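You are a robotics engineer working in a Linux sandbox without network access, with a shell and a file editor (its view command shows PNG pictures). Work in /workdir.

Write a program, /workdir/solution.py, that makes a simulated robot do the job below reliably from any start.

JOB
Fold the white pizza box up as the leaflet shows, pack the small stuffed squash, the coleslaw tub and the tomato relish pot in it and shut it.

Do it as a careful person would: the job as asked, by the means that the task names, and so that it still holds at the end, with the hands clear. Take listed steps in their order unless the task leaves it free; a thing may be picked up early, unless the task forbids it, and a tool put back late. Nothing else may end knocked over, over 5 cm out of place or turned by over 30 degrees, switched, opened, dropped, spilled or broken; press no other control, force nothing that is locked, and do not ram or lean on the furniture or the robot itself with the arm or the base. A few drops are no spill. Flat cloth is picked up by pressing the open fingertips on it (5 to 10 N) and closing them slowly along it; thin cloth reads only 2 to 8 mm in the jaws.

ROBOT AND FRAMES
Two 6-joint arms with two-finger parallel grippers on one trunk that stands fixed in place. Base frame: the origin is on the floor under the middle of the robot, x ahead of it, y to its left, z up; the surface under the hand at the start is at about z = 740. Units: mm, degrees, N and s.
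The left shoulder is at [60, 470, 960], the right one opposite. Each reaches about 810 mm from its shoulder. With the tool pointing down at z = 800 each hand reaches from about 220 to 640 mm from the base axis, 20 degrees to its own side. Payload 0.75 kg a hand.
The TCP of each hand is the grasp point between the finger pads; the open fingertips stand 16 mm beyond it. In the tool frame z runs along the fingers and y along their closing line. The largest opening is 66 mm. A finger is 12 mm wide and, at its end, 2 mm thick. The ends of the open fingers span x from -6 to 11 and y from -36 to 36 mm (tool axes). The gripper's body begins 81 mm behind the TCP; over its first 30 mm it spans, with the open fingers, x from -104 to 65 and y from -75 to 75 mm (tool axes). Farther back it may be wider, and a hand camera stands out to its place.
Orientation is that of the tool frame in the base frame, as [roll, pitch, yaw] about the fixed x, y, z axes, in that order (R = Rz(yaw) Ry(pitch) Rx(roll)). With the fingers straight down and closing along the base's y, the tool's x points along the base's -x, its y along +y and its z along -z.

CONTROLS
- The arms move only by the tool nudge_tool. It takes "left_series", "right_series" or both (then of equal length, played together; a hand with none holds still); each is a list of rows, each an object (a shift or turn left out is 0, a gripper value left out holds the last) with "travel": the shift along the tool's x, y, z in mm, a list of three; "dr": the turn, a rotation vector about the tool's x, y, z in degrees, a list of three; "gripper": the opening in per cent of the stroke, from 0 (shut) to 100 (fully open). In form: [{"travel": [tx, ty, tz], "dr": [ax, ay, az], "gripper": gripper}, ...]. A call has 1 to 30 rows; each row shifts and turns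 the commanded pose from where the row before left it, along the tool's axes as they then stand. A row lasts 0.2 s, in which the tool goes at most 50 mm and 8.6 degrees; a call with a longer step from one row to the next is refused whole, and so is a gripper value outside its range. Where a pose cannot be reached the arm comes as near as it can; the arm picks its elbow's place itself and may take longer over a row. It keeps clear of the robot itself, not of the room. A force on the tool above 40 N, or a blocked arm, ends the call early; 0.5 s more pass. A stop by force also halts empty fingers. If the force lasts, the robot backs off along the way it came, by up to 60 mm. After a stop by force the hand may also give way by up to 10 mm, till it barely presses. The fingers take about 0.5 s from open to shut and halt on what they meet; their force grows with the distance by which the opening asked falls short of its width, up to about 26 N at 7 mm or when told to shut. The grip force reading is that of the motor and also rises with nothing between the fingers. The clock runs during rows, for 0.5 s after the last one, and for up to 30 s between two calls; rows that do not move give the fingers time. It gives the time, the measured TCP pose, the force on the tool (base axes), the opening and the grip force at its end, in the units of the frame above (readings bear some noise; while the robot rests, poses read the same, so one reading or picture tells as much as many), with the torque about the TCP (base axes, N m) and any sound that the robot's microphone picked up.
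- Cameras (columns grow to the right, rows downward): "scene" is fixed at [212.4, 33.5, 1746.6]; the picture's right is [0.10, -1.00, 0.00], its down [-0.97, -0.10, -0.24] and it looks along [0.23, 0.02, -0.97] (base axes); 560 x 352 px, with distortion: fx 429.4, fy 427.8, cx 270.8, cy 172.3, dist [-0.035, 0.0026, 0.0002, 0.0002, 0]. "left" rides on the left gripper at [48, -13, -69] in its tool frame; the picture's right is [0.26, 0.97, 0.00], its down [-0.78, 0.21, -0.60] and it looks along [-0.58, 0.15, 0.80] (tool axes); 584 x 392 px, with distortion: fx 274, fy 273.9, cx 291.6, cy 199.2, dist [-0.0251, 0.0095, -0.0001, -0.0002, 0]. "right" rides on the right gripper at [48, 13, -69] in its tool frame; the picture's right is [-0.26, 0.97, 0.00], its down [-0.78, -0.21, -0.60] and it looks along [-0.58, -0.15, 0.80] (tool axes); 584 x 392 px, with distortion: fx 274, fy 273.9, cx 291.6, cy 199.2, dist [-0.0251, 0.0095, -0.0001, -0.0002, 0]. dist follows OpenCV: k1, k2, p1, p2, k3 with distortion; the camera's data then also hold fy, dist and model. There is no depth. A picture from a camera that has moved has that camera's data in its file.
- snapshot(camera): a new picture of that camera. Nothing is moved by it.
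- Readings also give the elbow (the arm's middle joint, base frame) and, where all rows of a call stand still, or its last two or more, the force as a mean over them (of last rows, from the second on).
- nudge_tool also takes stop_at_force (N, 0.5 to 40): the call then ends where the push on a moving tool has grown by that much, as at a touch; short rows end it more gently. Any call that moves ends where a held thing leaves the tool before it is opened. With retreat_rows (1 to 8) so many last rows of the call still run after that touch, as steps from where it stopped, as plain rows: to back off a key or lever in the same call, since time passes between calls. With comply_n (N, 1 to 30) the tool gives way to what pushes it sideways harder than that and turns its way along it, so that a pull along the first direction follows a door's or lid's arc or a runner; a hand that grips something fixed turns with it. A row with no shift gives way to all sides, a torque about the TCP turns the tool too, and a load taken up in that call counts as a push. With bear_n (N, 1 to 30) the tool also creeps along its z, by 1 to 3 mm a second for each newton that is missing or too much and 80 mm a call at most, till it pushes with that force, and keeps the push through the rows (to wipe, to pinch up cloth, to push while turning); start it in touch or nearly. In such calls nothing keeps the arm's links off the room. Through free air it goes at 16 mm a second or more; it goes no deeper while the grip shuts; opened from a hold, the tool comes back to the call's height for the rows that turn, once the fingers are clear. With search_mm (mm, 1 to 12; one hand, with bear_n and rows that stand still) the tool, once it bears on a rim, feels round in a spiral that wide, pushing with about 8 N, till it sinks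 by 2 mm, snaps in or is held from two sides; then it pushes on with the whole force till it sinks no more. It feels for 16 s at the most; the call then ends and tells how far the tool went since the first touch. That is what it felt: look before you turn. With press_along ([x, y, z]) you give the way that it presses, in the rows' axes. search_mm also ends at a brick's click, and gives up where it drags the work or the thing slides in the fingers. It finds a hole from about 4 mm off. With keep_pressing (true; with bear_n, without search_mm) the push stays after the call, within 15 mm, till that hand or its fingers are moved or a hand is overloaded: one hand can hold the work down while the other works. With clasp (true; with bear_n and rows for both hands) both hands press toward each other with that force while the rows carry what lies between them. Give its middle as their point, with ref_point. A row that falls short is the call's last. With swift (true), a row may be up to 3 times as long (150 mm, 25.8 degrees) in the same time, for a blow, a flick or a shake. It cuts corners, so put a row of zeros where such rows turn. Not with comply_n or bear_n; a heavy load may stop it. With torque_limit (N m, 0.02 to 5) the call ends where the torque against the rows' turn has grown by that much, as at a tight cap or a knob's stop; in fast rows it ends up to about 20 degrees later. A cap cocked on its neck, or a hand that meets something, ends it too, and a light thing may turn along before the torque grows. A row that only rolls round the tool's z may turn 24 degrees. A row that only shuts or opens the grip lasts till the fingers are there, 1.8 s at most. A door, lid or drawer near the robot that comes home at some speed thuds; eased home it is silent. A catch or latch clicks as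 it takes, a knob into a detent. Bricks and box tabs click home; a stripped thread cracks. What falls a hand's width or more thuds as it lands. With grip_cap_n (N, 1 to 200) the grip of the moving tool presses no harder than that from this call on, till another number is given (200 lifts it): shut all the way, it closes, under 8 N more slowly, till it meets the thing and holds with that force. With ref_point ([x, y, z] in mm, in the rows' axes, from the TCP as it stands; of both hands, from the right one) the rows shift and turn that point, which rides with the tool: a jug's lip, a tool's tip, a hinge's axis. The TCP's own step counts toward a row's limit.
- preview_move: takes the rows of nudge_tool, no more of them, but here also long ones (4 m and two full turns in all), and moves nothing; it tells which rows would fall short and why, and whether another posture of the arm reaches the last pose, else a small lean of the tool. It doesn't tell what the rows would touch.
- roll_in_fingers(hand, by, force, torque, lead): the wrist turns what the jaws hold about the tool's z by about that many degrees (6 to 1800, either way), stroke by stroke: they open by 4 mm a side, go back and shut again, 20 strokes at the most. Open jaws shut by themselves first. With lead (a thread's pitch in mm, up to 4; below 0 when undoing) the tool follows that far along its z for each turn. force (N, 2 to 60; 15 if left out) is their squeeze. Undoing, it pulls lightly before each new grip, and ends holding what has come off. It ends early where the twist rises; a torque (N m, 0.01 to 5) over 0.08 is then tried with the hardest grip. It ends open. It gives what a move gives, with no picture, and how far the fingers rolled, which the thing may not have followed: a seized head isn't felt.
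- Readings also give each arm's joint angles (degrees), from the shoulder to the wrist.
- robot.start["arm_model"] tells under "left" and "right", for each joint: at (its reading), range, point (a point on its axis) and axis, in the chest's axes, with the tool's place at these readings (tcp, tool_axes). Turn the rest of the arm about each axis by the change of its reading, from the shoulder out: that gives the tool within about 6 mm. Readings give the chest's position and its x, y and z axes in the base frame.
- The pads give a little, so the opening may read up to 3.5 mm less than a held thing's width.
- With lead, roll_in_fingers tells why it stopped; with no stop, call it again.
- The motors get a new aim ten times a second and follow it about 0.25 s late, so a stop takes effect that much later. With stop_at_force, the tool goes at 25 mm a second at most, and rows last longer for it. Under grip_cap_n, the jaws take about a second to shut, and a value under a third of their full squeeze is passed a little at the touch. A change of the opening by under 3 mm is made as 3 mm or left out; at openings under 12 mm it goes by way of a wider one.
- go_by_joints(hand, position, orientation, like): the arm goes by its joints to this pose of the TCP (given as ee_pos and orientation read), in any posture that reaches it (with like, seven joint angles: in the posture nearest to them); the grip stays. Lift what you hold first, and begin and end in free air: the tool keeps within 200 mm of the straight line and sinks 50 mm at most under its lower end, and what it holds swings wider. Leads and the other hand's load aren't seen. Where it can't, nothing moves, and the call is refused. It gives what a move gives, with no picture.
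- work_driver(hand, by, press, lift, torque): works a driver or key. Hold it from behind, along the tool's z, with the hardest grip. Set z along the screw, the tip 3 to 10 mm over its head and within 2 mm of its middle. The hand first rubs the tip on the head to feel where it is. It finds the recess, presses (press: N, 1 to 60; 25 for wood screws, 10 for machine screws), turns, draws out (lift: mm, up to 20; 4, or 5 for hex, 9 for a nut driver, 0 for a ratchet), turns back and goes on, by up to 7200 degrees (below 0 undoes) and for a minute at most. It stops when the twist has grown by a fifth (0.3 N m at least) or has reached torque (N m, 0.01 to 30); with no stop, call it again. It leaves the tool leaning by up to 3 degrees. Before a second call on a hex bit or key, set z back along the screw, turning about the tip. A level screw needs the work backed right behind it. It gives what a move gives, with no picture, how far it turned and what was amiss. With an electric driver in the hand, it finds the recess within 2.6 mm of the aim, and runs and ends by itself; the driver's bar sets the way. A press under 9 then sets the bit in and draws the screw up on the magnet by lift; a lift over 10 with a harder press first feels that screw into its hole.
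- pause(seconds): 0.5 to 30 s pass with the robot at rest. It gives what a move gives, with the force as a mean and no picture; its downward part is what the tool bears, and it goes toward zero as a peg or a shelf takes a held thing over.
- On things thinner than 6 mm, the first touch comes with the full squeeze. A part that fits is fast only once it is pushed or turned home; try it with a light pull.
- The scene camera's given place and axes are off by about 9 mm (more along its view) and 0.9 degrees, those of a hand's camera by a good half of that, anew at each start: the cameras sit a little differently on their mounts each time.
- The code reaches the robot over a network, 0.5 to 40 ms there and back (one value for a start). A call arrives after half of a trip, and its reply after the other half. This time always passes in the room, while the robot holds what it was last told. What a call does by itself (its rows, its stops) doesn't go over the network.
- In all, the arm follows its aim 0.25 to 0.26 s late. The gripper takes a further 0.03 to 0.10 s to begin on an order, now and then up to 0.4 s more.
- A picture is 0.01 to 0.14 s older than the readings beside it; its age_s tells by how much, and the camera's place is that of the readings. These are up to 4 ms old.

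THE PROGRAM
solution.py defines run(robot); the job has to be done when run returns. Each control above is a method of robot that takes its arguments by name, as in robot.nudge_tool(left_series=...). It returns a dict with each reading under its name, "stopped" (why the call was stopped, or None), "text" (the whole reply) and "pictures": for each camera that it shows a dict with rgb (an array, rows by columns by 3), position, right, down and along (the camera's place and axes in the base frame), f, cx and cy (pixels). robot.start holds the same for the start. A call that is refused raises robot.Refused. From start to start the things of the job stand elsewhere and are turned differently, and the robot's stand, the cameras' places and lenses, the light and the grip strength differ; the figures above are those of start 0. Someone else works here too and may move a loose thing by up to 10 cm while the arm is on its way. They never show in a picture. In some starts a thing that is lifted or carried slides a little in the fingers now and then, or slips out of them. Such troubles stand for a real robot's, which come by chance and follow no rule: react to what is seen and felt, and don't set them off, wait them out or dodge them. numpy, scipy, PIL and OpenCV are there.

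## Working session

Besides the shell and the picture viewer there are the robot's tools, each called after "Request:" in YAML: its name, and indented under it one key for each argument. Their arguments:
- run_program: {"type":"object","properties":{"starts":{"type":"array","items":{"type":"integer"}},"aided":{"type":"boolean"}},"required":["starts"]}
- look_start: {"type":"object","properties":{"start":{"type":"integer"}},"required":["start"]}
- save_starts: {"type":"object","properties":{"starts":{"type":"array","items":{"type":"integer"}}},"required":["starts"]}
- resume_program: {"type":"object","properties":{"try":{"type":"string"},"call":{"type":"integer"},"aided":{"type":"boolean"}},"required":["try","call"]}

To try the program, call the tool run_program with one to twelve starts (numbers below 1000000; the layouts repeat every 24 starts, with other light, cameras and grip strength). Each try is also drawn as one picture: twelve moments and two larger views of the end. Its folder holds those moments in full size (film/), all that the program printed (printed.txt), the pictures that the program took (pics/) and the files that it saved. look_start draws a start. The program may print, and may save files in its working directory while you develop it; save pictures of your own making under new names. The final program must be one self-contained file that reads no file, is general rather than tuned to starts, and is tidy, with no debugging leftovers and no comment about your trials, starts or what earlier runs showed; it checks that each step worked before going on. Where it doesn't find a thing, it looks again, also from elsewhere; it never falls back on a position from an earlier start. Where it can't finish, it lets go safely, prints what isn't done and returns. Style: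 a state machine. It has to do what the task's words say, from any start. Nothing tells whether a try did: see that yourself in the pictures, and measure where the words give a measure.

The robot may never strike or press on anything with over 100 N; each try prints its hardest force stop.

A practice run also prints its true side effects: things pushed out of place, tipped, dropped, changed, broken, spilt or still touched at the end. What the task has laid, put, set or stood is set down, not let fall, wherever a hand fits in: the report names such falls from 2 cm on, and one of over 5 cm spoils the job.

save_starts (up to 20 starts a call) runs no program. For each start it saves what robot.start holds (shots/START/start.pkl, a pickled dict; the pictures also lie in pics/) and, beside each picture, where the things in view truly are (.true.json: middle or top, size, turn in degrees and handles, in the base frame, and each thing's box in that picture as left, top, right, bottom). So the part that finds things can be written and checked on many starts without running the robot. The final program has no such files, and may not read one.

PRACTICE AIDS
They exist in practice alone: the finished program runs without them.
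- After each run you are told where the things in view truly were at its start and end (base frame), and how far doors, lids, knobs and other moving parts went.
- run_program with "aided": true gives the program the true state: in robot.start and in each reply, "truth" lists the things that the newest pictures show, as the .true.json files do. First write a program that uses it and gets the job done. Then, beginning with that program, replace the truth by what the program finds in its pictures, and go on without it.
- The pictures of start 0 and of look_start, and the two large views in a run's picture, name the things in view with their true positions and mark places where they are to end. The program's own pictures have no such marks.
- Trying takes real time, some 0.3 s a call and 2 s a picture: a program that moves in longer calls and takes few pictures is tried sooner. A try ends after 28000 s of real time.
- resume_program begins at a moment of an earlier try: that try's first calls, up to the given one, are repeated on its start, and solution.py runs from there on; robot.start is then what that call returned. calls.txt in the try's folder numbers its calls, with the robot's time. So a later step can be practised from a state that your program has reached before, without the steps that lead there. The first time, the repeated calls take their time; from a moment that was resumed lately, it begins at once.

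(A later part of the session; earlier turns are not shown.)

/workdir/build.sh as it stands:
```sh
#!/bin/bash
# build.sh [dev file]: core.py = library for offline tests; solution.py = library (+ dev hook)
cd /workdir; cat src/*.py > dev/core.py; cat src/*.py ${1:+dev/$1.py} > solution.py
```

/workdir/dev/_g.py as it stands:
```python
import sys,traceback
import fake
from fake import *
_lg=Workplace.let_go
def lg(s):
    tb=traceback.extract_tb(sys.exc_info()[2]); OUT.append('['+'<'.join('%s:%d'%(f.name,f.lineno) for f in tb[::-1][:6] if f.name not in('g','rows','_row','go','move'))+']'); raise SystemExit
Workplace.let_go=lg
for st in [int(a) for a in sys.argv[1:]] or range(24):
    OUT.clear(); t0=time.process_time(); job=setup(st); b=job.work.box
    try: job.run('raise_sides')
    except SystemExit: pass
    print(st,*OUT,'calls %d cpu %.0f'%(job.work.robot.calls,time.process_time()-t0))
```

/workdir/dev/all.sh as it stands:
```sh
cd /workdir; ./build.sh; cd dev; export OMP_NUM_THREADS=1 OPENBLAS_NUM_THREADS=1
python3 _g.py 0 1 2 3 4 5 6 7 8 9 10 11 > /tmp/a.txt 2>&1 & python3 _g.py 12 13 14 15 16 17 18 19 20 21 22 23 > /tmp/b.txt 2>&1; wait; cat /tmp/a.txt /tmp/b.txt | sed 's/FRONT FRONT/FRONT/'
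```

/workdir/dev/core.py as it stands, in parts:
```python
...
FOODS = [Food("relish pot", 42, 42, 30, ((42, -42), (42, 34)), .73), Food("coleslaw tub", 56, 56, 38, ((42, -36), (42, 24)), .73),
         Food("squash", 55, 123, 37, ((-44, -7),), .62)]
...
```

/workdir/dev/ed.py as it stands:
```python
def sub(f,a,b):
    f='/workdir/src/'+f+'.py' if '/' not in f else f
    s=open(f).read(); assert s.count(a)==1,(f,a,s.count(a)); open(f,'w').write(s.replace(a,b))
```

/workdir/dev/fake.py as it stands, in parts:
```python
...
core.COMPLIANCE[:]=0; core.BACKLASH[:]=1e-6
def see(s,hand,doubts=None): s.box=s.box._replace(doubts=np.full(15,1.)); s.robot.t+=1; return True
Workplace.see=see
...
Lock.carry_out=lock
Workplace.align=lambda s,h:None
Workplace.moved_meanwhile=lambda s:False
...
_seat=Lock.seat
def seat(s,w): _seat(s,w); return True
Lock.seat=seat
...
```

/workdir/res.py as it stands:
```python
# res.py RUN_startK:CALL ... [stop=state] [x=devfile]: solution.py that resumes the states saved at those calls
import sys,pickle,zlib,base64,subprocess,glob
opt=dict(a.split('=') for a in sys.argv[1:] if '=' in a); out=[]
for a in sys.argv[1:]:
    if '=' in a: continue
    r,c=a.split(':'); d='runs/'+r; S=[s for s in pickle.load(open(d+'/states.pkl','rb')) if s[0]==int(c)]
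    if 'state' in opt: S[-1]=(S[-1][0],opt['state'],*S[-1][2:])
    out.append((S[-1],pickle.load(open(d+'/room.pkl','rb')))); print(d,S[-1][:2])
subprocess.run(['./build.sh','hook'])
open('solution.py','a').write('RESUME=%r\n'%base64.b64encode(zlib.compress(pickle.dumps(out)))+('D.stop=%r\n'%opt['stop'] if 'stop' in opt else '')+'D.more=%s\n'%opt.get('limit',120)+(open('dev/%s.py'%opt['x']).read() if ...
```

```bash
cd /workdir/dev; sed -i 's/^def see(s,hand,doubts=None)/def see(s,hand,doubts=None,shapes=())/; s/^Workplace.align=lambda s,h:None/Workplace.align=lambda s,h,x:None/; s/^def seat(s,w): _seat(s,w); return True/def seat(s,w): _seat(s,w); w.heard="click"; return True/' fake.py; cat >> fake.py <<'EOF'
import os
if os.environ.get('TUB'): core.FOODS[:2]=core.FOODS[1::-1]
EOF
bash all.sh | sed 's/.*PACK/ PACK/' > _a.txt; TUB=1 bash all.sh | sed 's/.*PACK/ PACK/' > _b.txt; paste -d'\n' _a.txt _b.txt | cut -c1-170 | awk '{print int((NR-1)/2), $0}'
```

```text
0  PACK >370,15,-5 reL14/0 coL0/0 sqL0/0 LID >382,-125,-55 LID HANDS calls 404 cpu 7
0  PACK >370,15,5 coL14/0 reL0/0 sqL0/0 LID >382,-125,-55 LID HANDS calls 403 cpu 8
1  PACK >396,-5,1 reL21/0 coL14/0 sqFL38/-18 sqL21/0 LID >432,-125,-59 LID HANDS calls 410 cpu 8
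1  PACK >396,-5,1 coL21/0 reL0/0 sqFL38/-18 sqL21/0 LID >432,-125,-59 LID HANDS calls 410 cpu 9
2  PACK >366,4,-104 reL0/0 coL14/0 sqL0/0 LID >402,-116,-54 LID HANDS calls 392 cpu 9
2  PACK >354,24,-84 coL0/0 reL14/0 sqL0/0 LID >402,-116,-54 LID HANDS calls 392 cpu 8
3  PACK >370,-20,-11 reL21/0 coL14/0 sqL0/0 LID >382,-140,-61 LID HANDS calls 392 cpu 9
3  PACK >370,-20,-11 coL21/0 >370,-0,9 reL0/0 sqL0/0 LID >382,-140,-61 LID HANDS calls 400 cpu 10
4  PACK reR38/0 >366,-2,13 coL0/0 sqL0/0 LID >378,-142,-57 LID HANDS calls 409 cpu 9
4  PACK >354,-2,-17 coL14/0 reL0/0 sqL0/0 LID >378,-142,-57 LID HANDS calls 409 cpu 9
5  PACK >322,-35,-8 reL14/0 coL14/0 sqL0/9 LID >382,-155,-68 LID HANDS calls 392 cpu 8
5  PACK coR38/0 >334,-75,32 reL0/0 sqL21/0 LID >382,-155,-68 LID HANDS calls 395 cpu 6
6  PACK reR14/0 coR27/0 sqL27/0 LID >377,-134,-57 LID HANDS calls 388 cpu 6
6  PACK coR27/0 reR14/0 sqL27/0 LID >377,-134,-57 LID HANDS calls 389 cpu 6
7  PACK >359,9,-11 reL14/0 coL0/0 sqL0/0 LID >359,-91,-51 LID HANDS calls 410 cpu 7
7  PACK coL38/0 >347,9,19 reL14/0 sqL0/0 LID >359,-91,-51 LID HANDS calls 414 cpu 6
8  PACK >314,-31,-90 reL0/0 coL14/0 sqL0/0 LID >374,-151,-70 LID HANDS calls 430 cpu 8
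8  PACK coR38/0 >338,-71,30 reL0/0 sqL21/0 LID >350,-131,-60 LID HANDS calls 433 cpu 6
9  PACK reR14/0 coR21/0 sqL27/0 LID >363,-183,-64 LID HANDS calls 404 cpu 5
9  PACK coR21/0 reR14/0 sqL27/0 LID >363,-183,-64 LID HANDS calls 405 cpu 5
10  PACK reR27/0 coL21/0 sqL21/0 LID >356,-130,-65 LID HANDS calls 398 cpu 5
10  PACK coL38/0 >332,-30,5 reL0/0 sqL14/-9 LID >356,-130,-65 LID HANDS calls 405 cpu 5
11  PACK >376,-8,-14 reL21/0 coL14/0 sqFL38/-9 sqL21/0 LID >412,-128,-64 LID HANDS calls 398 cpu 7
11  PACK >364,-28,-14 coL21/0 >376,-28,36 reL0/0 sqFL38/-9 sqL21/0 LID >376,-128,-54 LID HANDS calls 407 cpu 8
12  PACK reR38/0 >396,-37,0 coL14/0 sqL21/0 LID >432,-137,-60 LID HANDS calls 398 cpu 7
12  PACK >396,-37,0 coL27/0 >384,-17,0 reL0/0 sqL14/-9 LID >432,-137,-60 LID HANDS calls 406 cpu 8
13  PACK >361,16,-7 reL14/0 coL0/0 sqL14/0 LID >397,-124,-57 LID HANDS calls 421 cpu 7
13  PACK >361,-24,43 coL14/0 reL0/0 sqL21/0 LID >397,-124,-57 LID HANDS calls 422 cpu 8
14  PACK >318,-68,-91 reL21/0 coL21/0 sqL0/0 LID >378,-148,-61 LID HANDS calls 392 cpu 6
14  PACK >342,-68,-11 coL27/0 >306,-28,-11 reL14/0 >354,-88,-101 sqL14/0 LID >378,-148,-61 LID HANDS calls 409 cpu 8
15  PACK >360,6,-10 reL14/0 coL14/0 sqL0/0 LID >396,-134,-60 LID HANDS calls 398 cpu 8
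15  PACK >360,6,-10 coL14/0 reL0/0 sqL0/0 LID >396,-134,-60 LID HANDS calls 398 cpu 8
16  PACK >353,-45,-33 >341,-25,-103 reL0/0 coL14/0 sqL0/0 LID >353,-65,-43 LID HANDS calls 411 cpu 8
16  PACK coL38/0 >377,-45,27 reL0/0 sqL21/0 LID >353,-65,-43 LID HANDS calls 406 cpu 5
17  PACK reL38/0 coL21/0 sqL21/0 LID >382,-155,-67 LID HANDS calls 396 cpu 5
17  PACK coL38/0 >370,-35,33 reL0/0 sqL21/0 LID >382,-155,-67 LID HANDS calls 406 cpu 6
18  PACK >397,-185,-1 reR14/0 coR27/0 sqFL21/-18 sqR27/0 LID >397,-185,-61 LID HANDS calls 400 cpu 8
18  PACK >397,-185,-1 coR38/0 reR14/0 sqFL21/-18 sqR27/0 LID >397,-185,-61 LID HANDS calls 400 cpu 8
19  PACK reR21/0 coR27/0 sqL27/0 LID >372,-155,-66 LID HANDS calls 392 cpu 5
19  PACK coR27/0 reR14/0 sqL27/0 LID >372,-155,-66 LID HANDS calls 393 cpu 5
20  PACK >411,10,9 reL21/0 coL14/0 sqL21/0 LID >423,-130,-61 LID HANDS calls 398 cpu 9
20  PACK >423,-10,39 coL21/0 reL0/0 sqL21/0 LID >423,-130,-61 LID HANDS calls 399 cpu 9
21  PACK >366,-24,-24 reL21/0 coL14/0 sqL0/0 LID >378,-124,-54 LID HANDS calls 397 cpu 7
21  PACK coL38/0 >354,-4,-4 reL14/0 sqL0/0 LID >378,-124,-54 LID HANDS calls 399 cpu 5
22  PACK reR0/0 coR14/0 >342,-136,18 sqL27/0 LID >318,-196,-72 Clas!22 LID HANDS calls 434 cpu 5
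22  PACK coR14/0 reR0/0 >342,-136,18 sqL27/0 LID >318,-196,-72 Clas!22 LID HANDS calls 434 cpu 5
23  PACK >394,-1,-2 reL21/0 coL14/0 sqL0/0 LID >430,-121,-62 LID HANDS calls 408 cpu 8
23  PACK >406,-1,-2 coL21/0 >406,19,8 reL0/0 sqL0/0 LID >430,-121,-62 LID HANDS calls 416 cpu 9
```

```bash
cd /workdir/dev; python3 fa.py 101 | cut -c1-200; cat fa.py
```

```text
101_start11 bend_fl:102.2 bend_fl:102.1 raise_l:102.7 pack:102.6 tuck_li:102.0 press_l:101.9 | be 97.9 97.4 wt 83.9 iw 95.2 bw 90.5 l 92.2
101_start13 bend_fl:102.2 bend_fl:102.1 raise_l:102.8 pack:102.7 tuck_li:102.1 press_l:101.9 | be 94.6 94.5 wt 85.2 iw 93.9 bw 90.1 l 90.3
101_start14 bend_fl:102.2 bend_fl:102.1 raise_l:102.8 pack:102.7 tuck_li:102.1 press_l:101.9 | be 92.4 92.9 wt 83.2 iw 95.9 bw 90.1 l 91.4
101_start2 bend_fl:102.3 bend_fl:102.2 raise_l:102.8 pack:102.7 tuck_li:102.1 press_l:102.0 | be 97.9 97.2 wt 83.6 iw 95.5 bw 89.3 l 91.2
101_start20 bend_fl:102.2 raise_l:102.7 tuck_li:102.0 press_l:101.9 | be 94.9 93.6 wt 91.1 iw 88.1 bw 90.5 l 90.4
101_start22 bend_fl:102.2 bend_fl:102.1 raise_l:102.6 pack:102.5 tuck_li:102.4 tuck_li:102.0 tuck_li:101.9 tuck_li:142.1 tuck_li:142.3 tuck_li:142.2 tuck_li:144.7 tuck_li:150.6 tuck_li:159.4 tuck_li:1
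101_start23 bend_fl:102.3 bend_fl:102.2 bend_fl:102.1 raise_l:102.8 tuck_li:102.1 press_l:102.0 | be 95.9 94.3 wt 84.8 iw 94.3 bw 90.6 l 92.1
101_start27 bend_fl:101.9 raise_l:102.4 pack:102.3 tuck_li:101.7 press_l:101.6 | be 93.8 95.0 wt 84.5 iw 94.6 bw 89.9 l 92.5
101_start4 bend_fl:102.2 bend_fl:102.1 raise_l:102.6 pack:102.5 | be 97.3 98.0 wt 88.1 iw 74.2 bw 46.1 l 26.5
101_start5 bend_fl:102.3 bend_fl:102.2 bend_fl:102.1 raise_l:102.8 tuck_li:102.1 press_l:102.0 | be 96.8 95.8 wt 85.4 iw 93.7 bw 89.8 l 90.9
101_start50 bend_fl:102.2 bend_fl:102.1 bend_fl:102.0 raise_l:102.7 tuck_li:102.0 press_l:101.9 | be 95.5 96.4 wt 83.2 iw 95.9 bw 89.7 l 91.1
101_start8 bend_fl:102.2 bend_fl:102.1 raise_l:102.7 | be 98.3 95.7 wt 87.3 iw 91.9 bw 46.5 l 30.6
import pickle,sys,glob,numpy as np
from core import *
for run in sys.argv[1:]:
  for d in sorted(glob.glob(f'../runs/{run}_start*')):
    try: S=pickle.load(open(d+'/states.pkl','rb'))
    except: continue
    o=[];last=None
    for c,n,_,a in S:
        if a[14]>90 and abs(a[14]-(last or 0))>.05: o.append('%s:%.1f'%(n[:7],a[14])); last=a[14]
    print(d[8:],*o,'| be %.1f %.1f wt %.1f iw %.1f bw %.1f l %.1f'%tuple(S[-1][3][[5,6,8,9,10,11]]))
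```

```bash
cd /workdir/dev; cat > _f.py <<'EOF'
from ed import sub
sub('g_fold','(178, 27, 6))]','(178, 27, 2))]')
EOF
python3 _f.py; cd ..; python3 res.py 101_start22:731 limit=150
```

```text
runs/101_start22 (731, 'tuck_lid')
```

Request:
resume_program:
  try: "runs/101_start22"
  call: 731
  aided: true

```text
start 22: the program ran to its end; ended at 1304 s after 65 calls; force stops 3, the hardest at 44 N; side effects: none; picture: runs/104_start22/film.png
truly, at the start (base frame, mm): white pizza box middle [311.0, -292.0, 741.0], turned 178.0 degrees; small stuffed squash middle [462.0, 81.0, 768.0], turned -65.0 degrees; white pizza box inside top [311.0, -293.0, 743.0], turned 178.0 degrees; coleslaw tub middle [353.0, 31.0, 769.0], turned -65.0 degrees; tomato relish pot middle [283.0, -1.0, 765.0], turned -65.0 degrees; white pizza box inner wall middle [318.0, -125.0, 741.0], turned to -0.0 degrees (shut 90.0, open 0.0); cherry cheese board middle [394.0, 50.0, 745.0], turned -65.0 degrees; white pizza box wall top middle [317.0, -152.0, 741.0], turned to -0.0 degrees (shut 90.0, open 0.0); white pizza box left back ear middle [433.0, -407.0, 741.0], turned to 0.0 degrees (shut 90.0, open 0.0); white pizza box front wall middle [316.0, -180.0, 741.0], turned to -0.0 degrees (shut 90.0, open 0.0); pizza box leaflet middle [615.0, -341.0, 873.0], turned -87.0 degrees; white pizza box left lid wing middle [419.0, -516.0, 741.0], turned to 0.0 degrees (shut 90.0, open 0.0); white pizza box right front ear middle [190.0, -175.0, 741.0], turned to -0.0 degrees (shut 90.0, open 0.0); white pizza box back wall middle [307.0, -403.0, 741.0], turned to -0.0 degrees (shut 90.0, open 0.0); white pizza box left side middle [438.0, -296.0, 741.0],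 turned to 0.0 degrees (shut 90.0, open 0.0); white pizza box lid middle [304.0, -509.0, 741.0], turned to 0.0 degrees (shut 90.0, open 0.0)
truly, at the end (base frame, mm): white pizza box middle [337.0, -199.0, 741.0], turned 104.0 degrees; small stuffed squash middle [316.0, -159.0, 761.0], turned 103.0 degrees; white pizza box inside top [335.0, -200.0, 743.0], turned 104.0 degrees; coleslaw tub middle [371.0, -234.0, 762.0], turned 164.0 degrees; tomato relish pot middle [308.0, -252.0, 758.0], turned -168.0 degrees; white pizza box left lid wing middle [356.0, -295.0, 769.0], turned to 88.0 degrees (shut 90.0, open 0.0); white pizza box left side middle [361.0, -297.0, 766.0], turned to 91.1 degrees (shut 90.0, open 0.0); white pizza box left back ear middle [275.0, -290.0, 765.0], turned to 92.8 degrees (shut 90.0, open 0.0); pizza box leaflet middle [616.0, -341.0, 873.0], turned -87.0 degrees; white pizza box lid middle [331.0, -201.0, 788.0], turned to 93.4 degrees (shut 90.0, open 0.0); white pizza box back wall middle [252.0, -220.0, 766.0], turned to 88.3 degrees (shut 90.0, open 0.0); checked napkin middle [503.0, -855.0, 760.0], its own corners [[595.0, -812.0, 741.0], [556.0, -904.0, 741.0], [517.0, -971.0, 756.0], [404.0, -733.0, 741.0]], 30% lying open; white pizza box wall top middle [418.0, -180.0, 791.0], turned to 89.1 degrees (shut 90.0, open 0.0); white pizza box lid flap middle [405.0, -183.0, 766.0], turned to 101.9 degrees (shut 90.0, open 0.0); white pizza box inner wall middle [414.0, -180.0, 767.0], turned to 90.1 degrees (shut 90.0, open 0.0); white pizza box front wall middle [421.0, -179.0, 766.0], turned to 89.4 degrees (shut 90.0, open 0.0)
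truly, parts that move: white pizza box inner wall turns from 90 (shut) to 0 (open) degrees: -0 at the start, -2.4 to 104.4 on the way, 90.1 at the end; white pizza box wall top turns from 90 (shut) to 0 (open) degrees: -0 at the start, -0 to 133.5 on the way, 89.1 at the end; white pizza box left back ear turns from 90 (shut) to 0 (open) degrees: 0 at the start, -19.4 to 169.2 on the way, 92.8 at the end; white pizza box front wall turns from 90 (shut) to 0 (open) degrees: -0 at the start, -0.2 to 90.5 on the way, 89.4 at the end; white pizza box left lid wing turns from 90 (shut) to 0 (open) degrees: 0 at the start, 0 to 91.7 on the way, 88 at the end; white pizza box right front ear turns from 90 (shut) to 0 (open) degrees: -0 at the start, -20.1 to 127.6 on the way, 89.6 at the end; white pizza box back wall turns from 90 (shut) to 0 (open) degrees: -0 at the start, -1.8 to 90.6 on the way, 88.3 at the end; white pizza box left side turns from 90 (shut) to 0 (open) degrees: 0 at the start, 0 to 144.6 on the way, 91.1 at the end
```

```bash
cd /workdir; python3 sum.py 104 | cut -c1-600; ./build.sh hook
```

```text
22  LID|731 >S341,-187,-78 >S331,-194,-76 Cla!22 31 31 80 80|783  LID|783 Pre 93|795  HANDS|795 "PRINT The box is folded, packed and shut" 
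  END call 796 t 1304 cpu 7 ns=91 fs=91 nfe=90 ffe=90 nbe=93 fbe=93 fw=89 wt=89 iw=90 bw=88 l=93 nw=88 fwg=88 fl=102
```

Request:
run_program:
  starts: [76,80,85,94,92,95,75,79,81,84,89,90]
  aided: true

```text
start 76: the program ran to its end; ended at 1044 s after 644 calls; force stops 0; side effects: none; picture: runs/105_start76/film.png
truly, at the start (base frame, mm): white pizza box middle [427.0, -85.0, 741.0], turned 163.0 degrees; small stuffed squash middle [495.0, 248.0, 768.0], turned -71.0 degrees; white pizza box inside top [427.0, -87.0, 743.0], turned 163.0 degrees; coleslaw tub middle [381.0, 209.0, 769.0], turned -71.0 degrees; tomato relish pot middle [308.0, 185.0, 765.0], turned -71.0 degrees; white pizza box right side middle [307.0, -47.0, 741.0], turned to 0.0 degrees (shut 90.0, open 0.0); white pizza box right back ear middle [274.0, -153.0, 741.0], turned to 0.0 degrees (shut 90.0, open 0.0); white pizza box back wall middle [394.0, -191.0, 741.0], turned to -0.0 degrees (shut 90.0, open 0.0); white pizza box right front ear middle [340.0, 60.0, 741.0], turned to -0.0 degrees (shut 90.0, open 0.0); white pizza box front wall middle [460.0, 21.0, 741.0], turned to -0.0 degrees (shut 90.0, open 0.0); white pizza box right lid wing middle [251.0, -261.0, 741.0], turned to 0.0 degrees (shut 90.0, open 0.0); cherry cheese board middle [424.0, 224.0, 745.0], turned -71.0 degrees; white pizza box lid middle [362.0, -292.0, 741.0], turned to 0.0 degrees (shut 90.0, open 0.0); white pizza box wall top middle [469.0, 48.0, 741.0], turned to -0.0 degrees (shut 90.0, open 0.0); white pizza box left side middle [547.0, -123.0, 741.0], turned to 0.0 degrees (shut 90.0, open 0.0); white pizza box left back ear middle [514.0, -228.0, 741.0],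 turned to 0.0 degrees (shut 90.0, open 0.0)
truly, at the end (base frame, mm): white pizza box middle [372.0, -142.0, 741.0], turned 123.0 degrees; small stuffed squash middle [341.0, -110.0, 761.0], turned 123.0 degrees; white pizza box inside top [370.0, -143.0, 743.0], turned 123.0 degrees; coleslaw tub middle [420.0, -163.0, 762.0], turned 122.0 degrees; tomato relish pot middle [367.0, -196.0, 758.0], turned 113.0 degrees; checked napkin middle [553.0, -704.0, 760.0], its own corners [[645.0, -662.0, 741.0], [606.0, -754.0, 741.0], [567.0, -821.0, 756.0], [454.0, -583.0, 741.0]], 30% lying open; white pizza box left back ear middle [345.0, -248.0, 766.0], turned to 95.0 degrees (shut 90.0, open 0.0); white pizza box left side middle [428.0, -227.0, 766.0], turned to 89.4 degrees (shut 90.0, open 0.0); cherry cheese board middle [424.0, 224.0, 745.0], turned -71.0 degrees; white pizza box back wall middle [299.0, -189.0, 766.0], turned to 89.3 degrees (shut 90.0, open 0.0); white pizza box lid middle [367.0, -145.0, 789.0], turned to 91.7 degrees (shut 90.0, open 0.0)
truly, parts that move: white pizza box right side turns from 90 (shut) to 0 (open) degrees: 0 at the start, 0 to 148.1 on the way, 90 at the end; white pizza box right back ear turns from 90 (shut) to 0 (open) degrees: 0 at the start, -27.9 to 170.4 on the way, 97.4 at the end; white pizza box back wall turns from 90 (shut) to 0 (open) degrees: -0 at the start, -0.9 to 90.9 on the way, 89.3 at the end; white pizza box right front ear turns from 90 (shut) to 0 (open) degrees: -0 at the start, -27.8 to 125.4 on the way, 89.6 at the end; white pizza box front wall turns from 90 (shut) to 0 (open) degrees: -0 at the start, -0.2 to 90.5 on the way, 89.4 at the end; white pizza box right lid wing turns from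 90 (shut) to 0 (open) degrees: 0 at the start, 0 to 93.9 on the way, 87.9 at the end; white pizza box lid turns from 90 (shut) to 0 (open) degrees: 0 at the start, -0.9 to 91.7 on the way, 91.7 at the end; white pizza box wall top turns from 90 (shut) to 0 (open) degrees: -0 at the start, -0.1 to 139.8 on the way, 85.4 at the end

start 80: the program ran to its end; ended at 1248 s after 766 calls; force stops 0; side effects: none; picture: runs/105_start80/film.png
truly, at the start (base frame, mm): white pizza box middle [327.0, -151.0, 741.0], turned -150.0 degrees; small stuffed squash middle [446.0, 137.0, 768.0], turned -95.0 degrees; white pizza box inside top [328.0, -153.0, 743.0], turned -150.0 degrees; coleslaw tub middle [326.0, 146.0, 769.0], turned -95.0 degrees; tomato relish pot middle [249.0, 152.0, 765.0], turned -95.0 degrees; white pizza box back wall middle [383.0, -248.0, 741.0], turned to -0.0 degrees (shut 90.0, open 0.0); cherry cheese board middle [371.0, 143.0, 745.0], turned -95.0 degrees; white pizza box left back ear middle [492.0, -184.0, 741.0], turned to 0.0 degrees (shut 90.0, open 0.0); white pizza box left side middle [436.0, -88.0, 741.0], turned to 0.0 degrees (shut 90.0, open 0.0); white pizza box right back ear middle [274.0, -310.0, 741.0], turned to 0.0 degrees (shut 90.0, open 0.0); white pizza box right side middle [218.0, -215.0, 741.0], turned to 0.0 degrees (shut 90.0, open 0.0); white pizza box lid middle [436.0, -339.0, 741.0], turned to 0.0 degrees (shut 90.0, open 0.0); white pizza box left front ear middle [379.0, 9.0, 741.0], turned to -0.0 degrees (shut 90.0, open 0.0); white pizza box front wall middle [271.0, -55.0, 741.0], turned to -0.0 degrees (shut 90.0, open 0.0); white pizza box left lid wing middle [538.0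, -284.0, 741.0], turned to 0.0 degrees (shut 90.0, open 0.0); white pizza box inner wall middle [243.0, -7.0, 741.0], turned to -0.0 degrees (shut 90.0, open 0.0)
truly, at the end (base frame, mm): white pizza box middle [381.0, -169.0, 741.0], turned 112.0 degrees; small stuffed squash middle [366.0, -124.0, 761.0], turned -68.0 degrees; white pizza box inside top [379.0, -169.0, 743.0], turned 112.0 degrees; coleslaw tub middle [424.0, -196.0, 762.0], turned 92.0 degrees; tomato relish pot middle [360.0, -215.0, 758.0], turned -59.0 degrees; white pizza box left back ear middle [332.0, -267.0, 765.0], turned to 94.4 degrees (shut 90.0, open 0.0); white pizza box left lid wing middle [415.0, -260.0, 769.0], turned to 88.0 degrees (shut 90.0, open 0.0); white pizza box left side middle [418.0, -263.0, 766.0], turned to 91.0 degrees (shut 90.0, open 0.0); checked napkin middle [503.0, -805.0, 760.0], its own corners [[595.0, -762.0, 741.0], [556.0, -854.0, 741.0], [517.0, -921.0, 756.0], [404.0, -683.0, 741.0]], 30% lying open; white pizza box back wall middle [300.0, -200.0, 766.0], turned to 90.5 degrees (shut 90.0, open 0.0); white pizza box lid middle [376.0, -170.0, 788.0], turned to 91.1 degrees (shut 90.0, open 0.0)
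truly, parts that move: white pizza box back wall turns from 90 (shut) to 0 (open) degrees: -0 at the start, -1.5 to 91.2 on the way, 90.5 at the end; white pizza box left back ear turns from 90 (shut) to 0 (open) degrees: 0 at the start, -22.2 to 164.8 on the way, 94.4 at the end; white pizza box left side turns from 90 (shut) to 0 (open) degrees: 0 at the start, 0 to 145.7 on the way, 91 at the end; white pizza box right back ear turns from 90 (shut) to 0 (open) degrees: 0 at the start, -24.6 to 172 on the way, 98.4 at the end; white pizza box right side turns from 90 (shut) to 0 (open) degrees: 0 at the start, 0 to 146.6 on the way, 91.1 at the end; white pizza box lid turns from 90 (shut) to 0 (open) degrees: 0 at the start, -0.5 to 91.1 on the way, 91.1 at the end; white pizza box left front ear turns from 90 (shut) to 0 (open) degrees: -0 at the start, -21.8 to 122.9 on the way, 89.6 at the end; white pizza box front wall turns from 90 (shut) to 0 (open) degrees: -0 at the start, -0.2 to 90.6 on the way, 89.4 at the end

start 85: the program ran to its end; ended at 1023 s after 627 calls; force stops 1, the hardest at 40 N; side effects: none; picture: runs/105_start85/film.png
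truly, at the start (base frame, mm): white pizza box middle [411.0, -48.0, 741.0], turned -157.0 degrees; small stuffed squash middle [504.0, 229.0, 768.0], turned -86.0 degrees; white pizza box inside top [412.0, -50.0, 743.0], turned -157.0 degrees; coleslaw tub middle [385.0, 221.0, 769.0], turned -86.0 degrees; tomato relish pot middle [308.0, 216.0, 765.0], turned -86.0 degrees; white pizza box right side middle [295.0, -97.0, 741.0], turned to 0.0 degrees (shut 90.0, open 0.0); white pizza box right back ear middle [338.0, -199.0, 741.0], turned to 0.0 degrees (shut 90.0, open 0.0); white pizza box back wall middle [454.0, -151.0, 741.0], turned to -0.0 degrees (shut 90.0, open 0.0); white pizza box right front ear middle [252.0, 7.0, 741.0], turned to -0.0 degrees (shut 90.0, open 0.0); white pizza box front wall middle [368.0, 54.0, 741.0], turned to -0.0 degrees (shut 90.0, open 0.0); cherry cheese board middle [430.0, 224.0, 745.0], turned -86.0 degrees; white pizza box wall top middle [357.0, 80.0, 741.0], turned to -0.0 degrees (shut 90.0, open 0.0); white pizza box inner wall middle [347.0, 105.0, 741.0], turned to -0.0 degrees (shut 90.0, open 0.0); white pizza box left side middle [528.0, 0.0, 741.0], turned to 0.0 degrees (shut 90.0, open 0.0); white pizza box right lid wing middle [390.0, -297.0, 741.0], turned to 0.0 degrees (shut 90.0, open 0.0); white pizza box lid middle [495.0, -249.0, 741.0], turned to 0.0 degrees (shut 90.0, open 0.0)
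truly, at the end (base frame, mm): white pizza box middle [364.0, -153.0, 741.0], turned 120.0 degrees; small stuffed squash middle [332.0, -119.0, 761.0], turned 120.0 degrees; white pizza box inside top [363.0, -154.0, 743.0], turned 120.0 degrees; coleslaw tub middle [405.0, -178.0, 762.0], turned 107.0 degrees; tomato relish pot middle [348.0, -209.0, 758.0], turned 115.0 degrees; white pizza box left back ear middle [333.0, -257.0, 765.0], turned to 97.3 degrees (shut 90.0, open 0.0); checked napkin middle [554.0, -705.0, 760.0], its own corners [[645.0, -662.0, 741.0], [606.0, -754.0, 741.0], [567.0, -821.0, 756.0], [477.0, -591.0, 741.0]], 30% lying open; white pizza box left lid wing middle [412.0, -239.0, 770.0], turned to 88.1 degrees (shut 90.0, open 0.0); white pizza box left side middle [415.0, -241.0, 766.0], turned to 91.2 degrees (shut 90.0, open 0.0); cherry cheese board middle [430.0, 224.0, 745.0], turned -86.0 degrees; white pizza box back wall middle [290.0, -197.0, 766.0], turned to 90.0 degrees (shut 90.0, open 0.0); white pizza box lid middle [360.0, -156.0, 789.0], turned to 90.8 degrees (shut 90.0, open 0.0)
truly, parts that move: white pizza box right side turns from 90 (shut) to 0 (open) degrees: 0 at the start, 0 to 145.5 on the way, 91.1 at the end; white pizza box right back ear turns from 90 (shut) to 0 (open) degrees: 0 at the start, -21.7 to 165.8 on the way, 96.8 at the end; white pizza box back wall turns from 90 (shut) to 0 (open) degrees: -0 at the start, -0.8 to 90.7 on the way, 90 at the end; white pizza box right front ear turns from 90 (shut) to 0 (open) degrees: -0 at the start, -21.4 to 118.2 on the way, 89.6 at the end; white pizza box front wall turns from 90 (shut) to 0 (open) degrees: -0 at the start, -0.2 to 90.6 on the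 way, 89.4 at the end; white pizza box wall top turns from 90 (shut) to 0 (open) degrees: -0 at the start, -0 to 142 on the way, 89.7 at the end; white pizza box inner wall turns from 90 (shut) to 0 (open) degrees: -0 at the start, -2.3 to 107.9 on the way, 89.4 at the end; white pizza box left side turns from 90 (shut) to 0 (open) degrees: 0 at the start, 0 to 148.4 on the way, 91.2 at the end

start 94: the program ran to its end; ended at 199 s after 128 calls; force stops 1, the hardest at 40 N; side effects: none; picture: runs/105_start94/film.png
truly, at the start (base frame, mm): white pizza box middle [312.0, -291.0, 741.0], turned 178.0 degrees; small stuffed squash middle [462.0, 81.0, 768.0], turned -65.0 degrees; white pizza box inside top [311.0, -293.0, 743.0], turned 178.0 degrees; coleslaw tub middle [353.0, 31.0, 769.0], turned -65.0 degrees; tomato relish pot middle [283.0, -1.0, 765.0], turned -65.0 degrees; cherry cheese board middle [394.0, 50.0, 745.0], turned -65.0 degrees; pizza box leaflet middle [615.0, -340.0, 873.0], turned -87.0 degrees; white pizza box left side middle [438.0, -296.0, 741.0], turned to 0.0 degrees (shut 90.0, open 0.0); white pizza box left back ear middle [433.0, -407.0, 741.0], turned to 0.0 degrees (shut 90.0, open 0.0); white pizza box inner wall middle [318.0, -125.0, 741.0], turned to -0.0 degrees (shut 90.0, open 0.0); white pizza box back wall middle [308.0, -403.0, 741.0], turned to -0.0 degrees (shut 90.0, open 0.0); white pizza box wall top middle [317.0, -152.0, 741.0], turned to -0.0 degrees (shut 90.0, open 0.0); white pizza box left front ear middle [442.0, -184.0, 741.0], turned to -0.0 degrees (shut 90.0, open 0.0); white pizza box front wall middle [316.0, -180.0, 741.0], turned to -0.0 degrees (shut 90.0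, open 0.0); white pizza box left lid wing middle [420.0, -516.0, 741.0], turned to 0.0 degrees (shut 90.0, open 0.0); white pizza box lid middle [304.0, -509.0, 741.0], turned to 0.0 degrees (shut 90.0, open 0.0)
truly, at the end (base frame, mm): white pizza box middle [394.0, -283.0, 741.0], turned 178.0 degrees; small stuffed squash middle [462.0, 81.0, 768.0], turned -65.0 degrees; white pizza box inside top [394.0, -285.0, 743.0], turned 178.0 degrees; coleslaw tub middle [353.0, 31.0, 769.0], turned -65.0 degrees; tomato relish pot middle [283.0, -1.0, 765.0], turned -65.0 degrees; white pizza box right side middle [269.0, -279.0, 748.0], turned to 15.0 degrees (shut 90.0, open 0.0); white pizza box right front ear middle [272.0, -167.0, 748.0], turned to 0.2 degrees (shut 90.0, open 0.0); white pizza box right back ear middle [266.0, -390.0, 748.0], turned to 0.4 degrees (shut 90.0, open 0.0); white pizza box front wall middle [397.0, -172.0, 742.0], turned to 0.0 degrees (shut 90.0, open 0.0); white pizza box wall top middle [398.0, -144.0, 742.0], turned to -0.0 degrees (shut 90.0, open 0.0); white pizza box inner wall middle [399.0, -117.0, 742.0], turned to -0.0 degrees (shut 90.0, open 0.0); white pizza box back wall middle [391.0, -394.0, 742.0], turned to 0.0 degrees (shut 90.0, open 0.0); white pizza box left side middle [498.0, -286.0, 766.0], turned to 85.3 degrees (shut 90.0, open 0.0); white pizza box left front ear middle [503.0, -174.0, 766.0], turned to -5.2 degrees (shut 90.0, open 0.0); white pizza box right lid wing middle [272.0, -500.0, 742.0], turned to 0.1 degrees (shut 90.0, open 0.0); pizza box leaflet middle [615.0, -340.0, 873.0], turned -87.0 degrees
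truly, parts that move: white pizza box left side turns from 90 (shut) to 0 (open) degrees: 0 at the start, 0 to 145.5 on the way, 85.3 at the end; white pizza box left back ear turns from 90 (shut) to 0 (open) degrees: 0 at the start, -21.6 to 0.1 on the way, -6.4 at the end; white pizza box inner wall turns from 90 (shut) to 0 (open) degrees: -0 at the start, -0 to -0 on the way, -0 at the end; white pizza box back wall turns from 90 (shut) to 0 (open) degrees: -0 at the start, -0 to 0.2 on the way, 0 at the end; white pizza box wall top turns from 90 (shut) to 0 (open) degrees: -0 at the start, -0.1 to -0 on the way, -0 at the end; white pizza box left front ear turns from 90 (shut) to 0 (open) degrees: -0 at the start, -21.3 to -0 on the way, -5.2 at the end; white pizza box front wall turns from 90 (shut) to 0 (open) degrees: -0 at the start, -0 to 0.5 on the way, 0 at the end; white pizza box left lid wing turns from 90 (shut) to 0 (open) degrees: 0 at the start, 0 to 0 on the way, 0 at the end

start 92: the program ran to its end; ended at 1045 s after 672 calls; force stops 1, the hardest at 40 N; side effects: none; picture: runs/105_start92/film.png
truly, at the start (base frame, mm): white pizza box middle [437.0, -44.0, 741.0], turned 169.0 degrees; small stuffed squash middle [580.0, 238.0, 768.0], turned -88.0 degrees; white pizza box inside top [436.0, -46.0, 743.0], turned 169.0 degrees; coleslaw tub middle [460.0, 233.0, 769.0], turned -88.0 degrees; tomato relish pot middle [383.0, 230.0, 765.0], turned -88.0 degrees; white pizza box right side middle [313.0, -20.0, 741.0], turned to -0.0 degrees (shut 90.0, open 0.0); white pizza box right back ear middle [292.0, -129.0, 741.0], turned to 0.0 degrees (shut 90.0, open 0.0); white pizza box back wall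 middle [415.0, -154.0, 741.0], turned to -0.0 degrees (shut 90.0, open 0.0); white pizza box right front ear middle [334.0, 90.0, 741.0], turned to -0.0 degrees (shut 90.0, open 0.0); white pizza box front wall middle [458.0, 65.0, 741.0], turned to -0.0 degrees (shut 90.0, open 0.0); white pizza box wall top middle [463.0, 92.0, 741.0], turned to -0.0 degrees (shut 90.0, open 0.0); white pizza box right lid wing middle [281.0, -239.0, 741.0], turned to 0.0 degrees (shut 90.0, open 0.0); cherry cheese board middle [505.0, 235.0, 745.0], turned -88.0 degrees; white pizza box lid middle [395.0, -258.0, 741.0], turned to -0.0 degrees (shut 90.0, open 0.0); white pizza box inner wall middle [468.0, 119.0, 741.0], turned to -0.0 degrees (shut 90.0, open 0.0); white pizza box left side middle [560.0, -68.0, 741.0], turned to 0.0 degrees (shut 90.0, open 0.0)
truly, at the end (base frame, mm): white pizza box middle [428.0, -125.0, 741.0], turned 123.0 degrees; small stuffed squash middle [398.0, -91.0, 761.0], turned 123.0 degrees; white pizza box inside top [426.0, -126.0, 743.0], turned 123.0 degrees; coleslaw tub middle [471.0, -144.0, 762.0], turned 152.0 degrees; tomato relish pot middle [413.0, -185.0, 758.0], turned 158.0 degrees; white pizza box left back ear middle [400.0, -232.0, 766.0], turned to 93.7 degrees (shut 90.0, open 0.0); cherry cheese board middle [505.0, 235.0, 745.0], turned -88.0 degrees; white pizza box left side middle [484.0, -210.0, 766.0], turned to 89.3 degrees (shut 90.0, open 0.0); white pizza box back wall middle [355.0, -172.0, 766.0], turned to 90.5 degrees (shut 90.0, open 0.0); checked napkin middle [653.0, -704.0, 760.0], its own corners [[745.0, -662.0, 741.0], [706.0, -754.0, 741.0], [667.0, -821.0, 756.0], [554.0, -583.0, 741.0]], 30%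 lying open
truly, parts that move: white pizza box right side turns from 90 (shut) to 0 (open) degrees: -0 at the start, -0 to 139 on the way, 89.5 at the end; white pizza box right back ear turns from 90 (shut) to 0 (open) degrees: 0 at the start, -9.2 to 165.8 on the way, 94.4 at the end; white pizza box back wall turns from 90 (shut) to 0 (open) degrees: -0 at the start, -1.2 to 90.7 on the way, 90.5 at the end; white pizza box right front ear turns from 90 (shut) to 0 (open) degrees: -0 at the start, -9.2 to 126.4 on the way, 89.6 at the end; white pizza box front wall turns from 90 (shut) to 0 (open) degrees: -0 at the start, -0.2 to 90.7 on the way, 89.4 at the end; white pizza box wall top turns from 90 (shut) to 0 (open) degrees: -0 at the start, -0.1 to 138.6 on the way, 83.7 at the end; white pizza box right lid wing turns from 90 (shut) to 0 (open) degrees: 0 at the start, 0 to 92.4 on the way, 87.8 at the end; white pizza box lid turns from 90 (shut) to 0 (open) degrees: -0 at the start, -0.6 to 90.5 on the way, 90.5 at the end

start 95: the program ran to its end; ended at 1061 s after 670 calls; force stops 5, the hardest at 40 N; side effects: none; picture: runs/105_start95/film.png
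truly, at the start (base frame, mm): white pizza box middle [456.0, -148.0, 741.0], turned -172.0 degrees; small stuffed squash middle [536.0, 212.0, 768.0], turned -82.0 degrees; white pizza box inside top [456.0, -149.0, 743.0], turned -172.0 degrees; coleslaw tub middle [418.0, 194.0, 769.0], turned -82.0 degrees; tomato relish pot middle [341.0, 183.0, 765.0], turned -82.0 degrees; cherry cheese board middle [462.0, 201.0, 745.0], turned -82.0 degrees; white pizza box inner wall middle [434.0, 18.0, 741.0], turned to -0.0 degrees (shut 90.0, open 0.0); white pizza box right front ear middle [316.0, -53.0, 741.0], turned to -0.0 degrees (shut 90.0, open 0.0); white pizza box wall top middle [437.0, -10.0, 741.0], turned to -0.0 degrees (shut 90.0, open 0.0); white pizza box right side middle [330.0, -164.0, 741.0], turned to 0.0 degrees (shut 90.0, open 0.0); white pizza box front wall middle [441.0, -37.0, 741.0], turned to -0.0 degrees (shut 90.0, open 0.0); white pizza box left front ear middle [566.0, -20.0, 741.0], turned to -0.0 degrees (shut 90.0, open 0.0); white pizza box right back ear middle [345.0, -274.0, 741.0], turned to 0.0 degrees (shut 90.0, open 0.0); white pizza box back wall middle [470.0, -258.0, 741.0], turned to -0.0 degrees (shut 90.0, open 0.0); white pizza box left side middle [581.0, -131.0, 741.0], turned to 0.0 degrees (shut 90.0, open 0.0)
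truly, at the end (base frame, mm): white pizza box middle [424.0, -130.0, 741.0], turned 113.0 degrees; small stuffed squash middle [399.0, -93.0, 761.0], turned 112.0 degrees; white pizza box inside top [422.0, -130.0, 743.0], turned 113.0 degrees; coleslaw tub middle [467.0, -156.0, 762.0], turned 95.0 degrees; tomato relish pot middle [404.0, -182.0, 758.0], turned 152.0 degrees; white pizza box left back ear middle [378.0, -229.0, 765.0], turned to 95.3 degrees (shut 90.0, open 0.0); white pizza box left lid wing middle [460.0, -221.0, 770.0], turned to 88.0 degrees (shut 90.0, open 0.0); white pizza box left side middle [463.0, -223.0, 766.0], turned to 91.2 degrees (shut 90.0, open 0.0); cherry cheese board middle [462.0, 201.0, 745.0], turned -82.0 degrees
truly, parts that move: white pizza box inner wall turns from 90 (shut) to 0 (open) degrees: -0 at the start, -2.3 to 102.2 on the way, 91.8 at the end; white pizza box right front ear turns from 90 (shut) to 0 (open) degrees: -0 at the start, -16.3 to 129.2 on the way, 89.6 at the end; white pizza box wall top turns from 90 (shut) to 0 (open) degrees: -0 at the start, -0.1 to 135.3 on the way, 87.4 at the end; white pizza box right side turns from 90 (shut) to 0 (open) degrees: 0 at the start, 0 to 143.5 on the way, 90.9 at the end; white pizza box front wall turns from 90 (shut) to 0 (open) degrees: -0 at the start, -0.2 to 90.8 on the way, 89.4 at the end; white pizza box left front ear turns from 90 (shut) to 0 (open) degrees: -0 at the start, -19.1 to 128.1 on the way, 89.6 at the end; white pizza box right back ear turns from 90 (shut) to 0 (open) degrees: 0 at the start, -16.6 to 169.7 on the way, 96.9 at the end; white pizza box back wall turns from 90 (shut) to 0 (open) degrees: -0 at the start, -0.7 to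 90.7 on the way, 90.7 at the end

start 75: the program ran to its end; ended at 1049 s after 641 calls; force stops 0; side effects: none; picture: runs/105_start75/film.png
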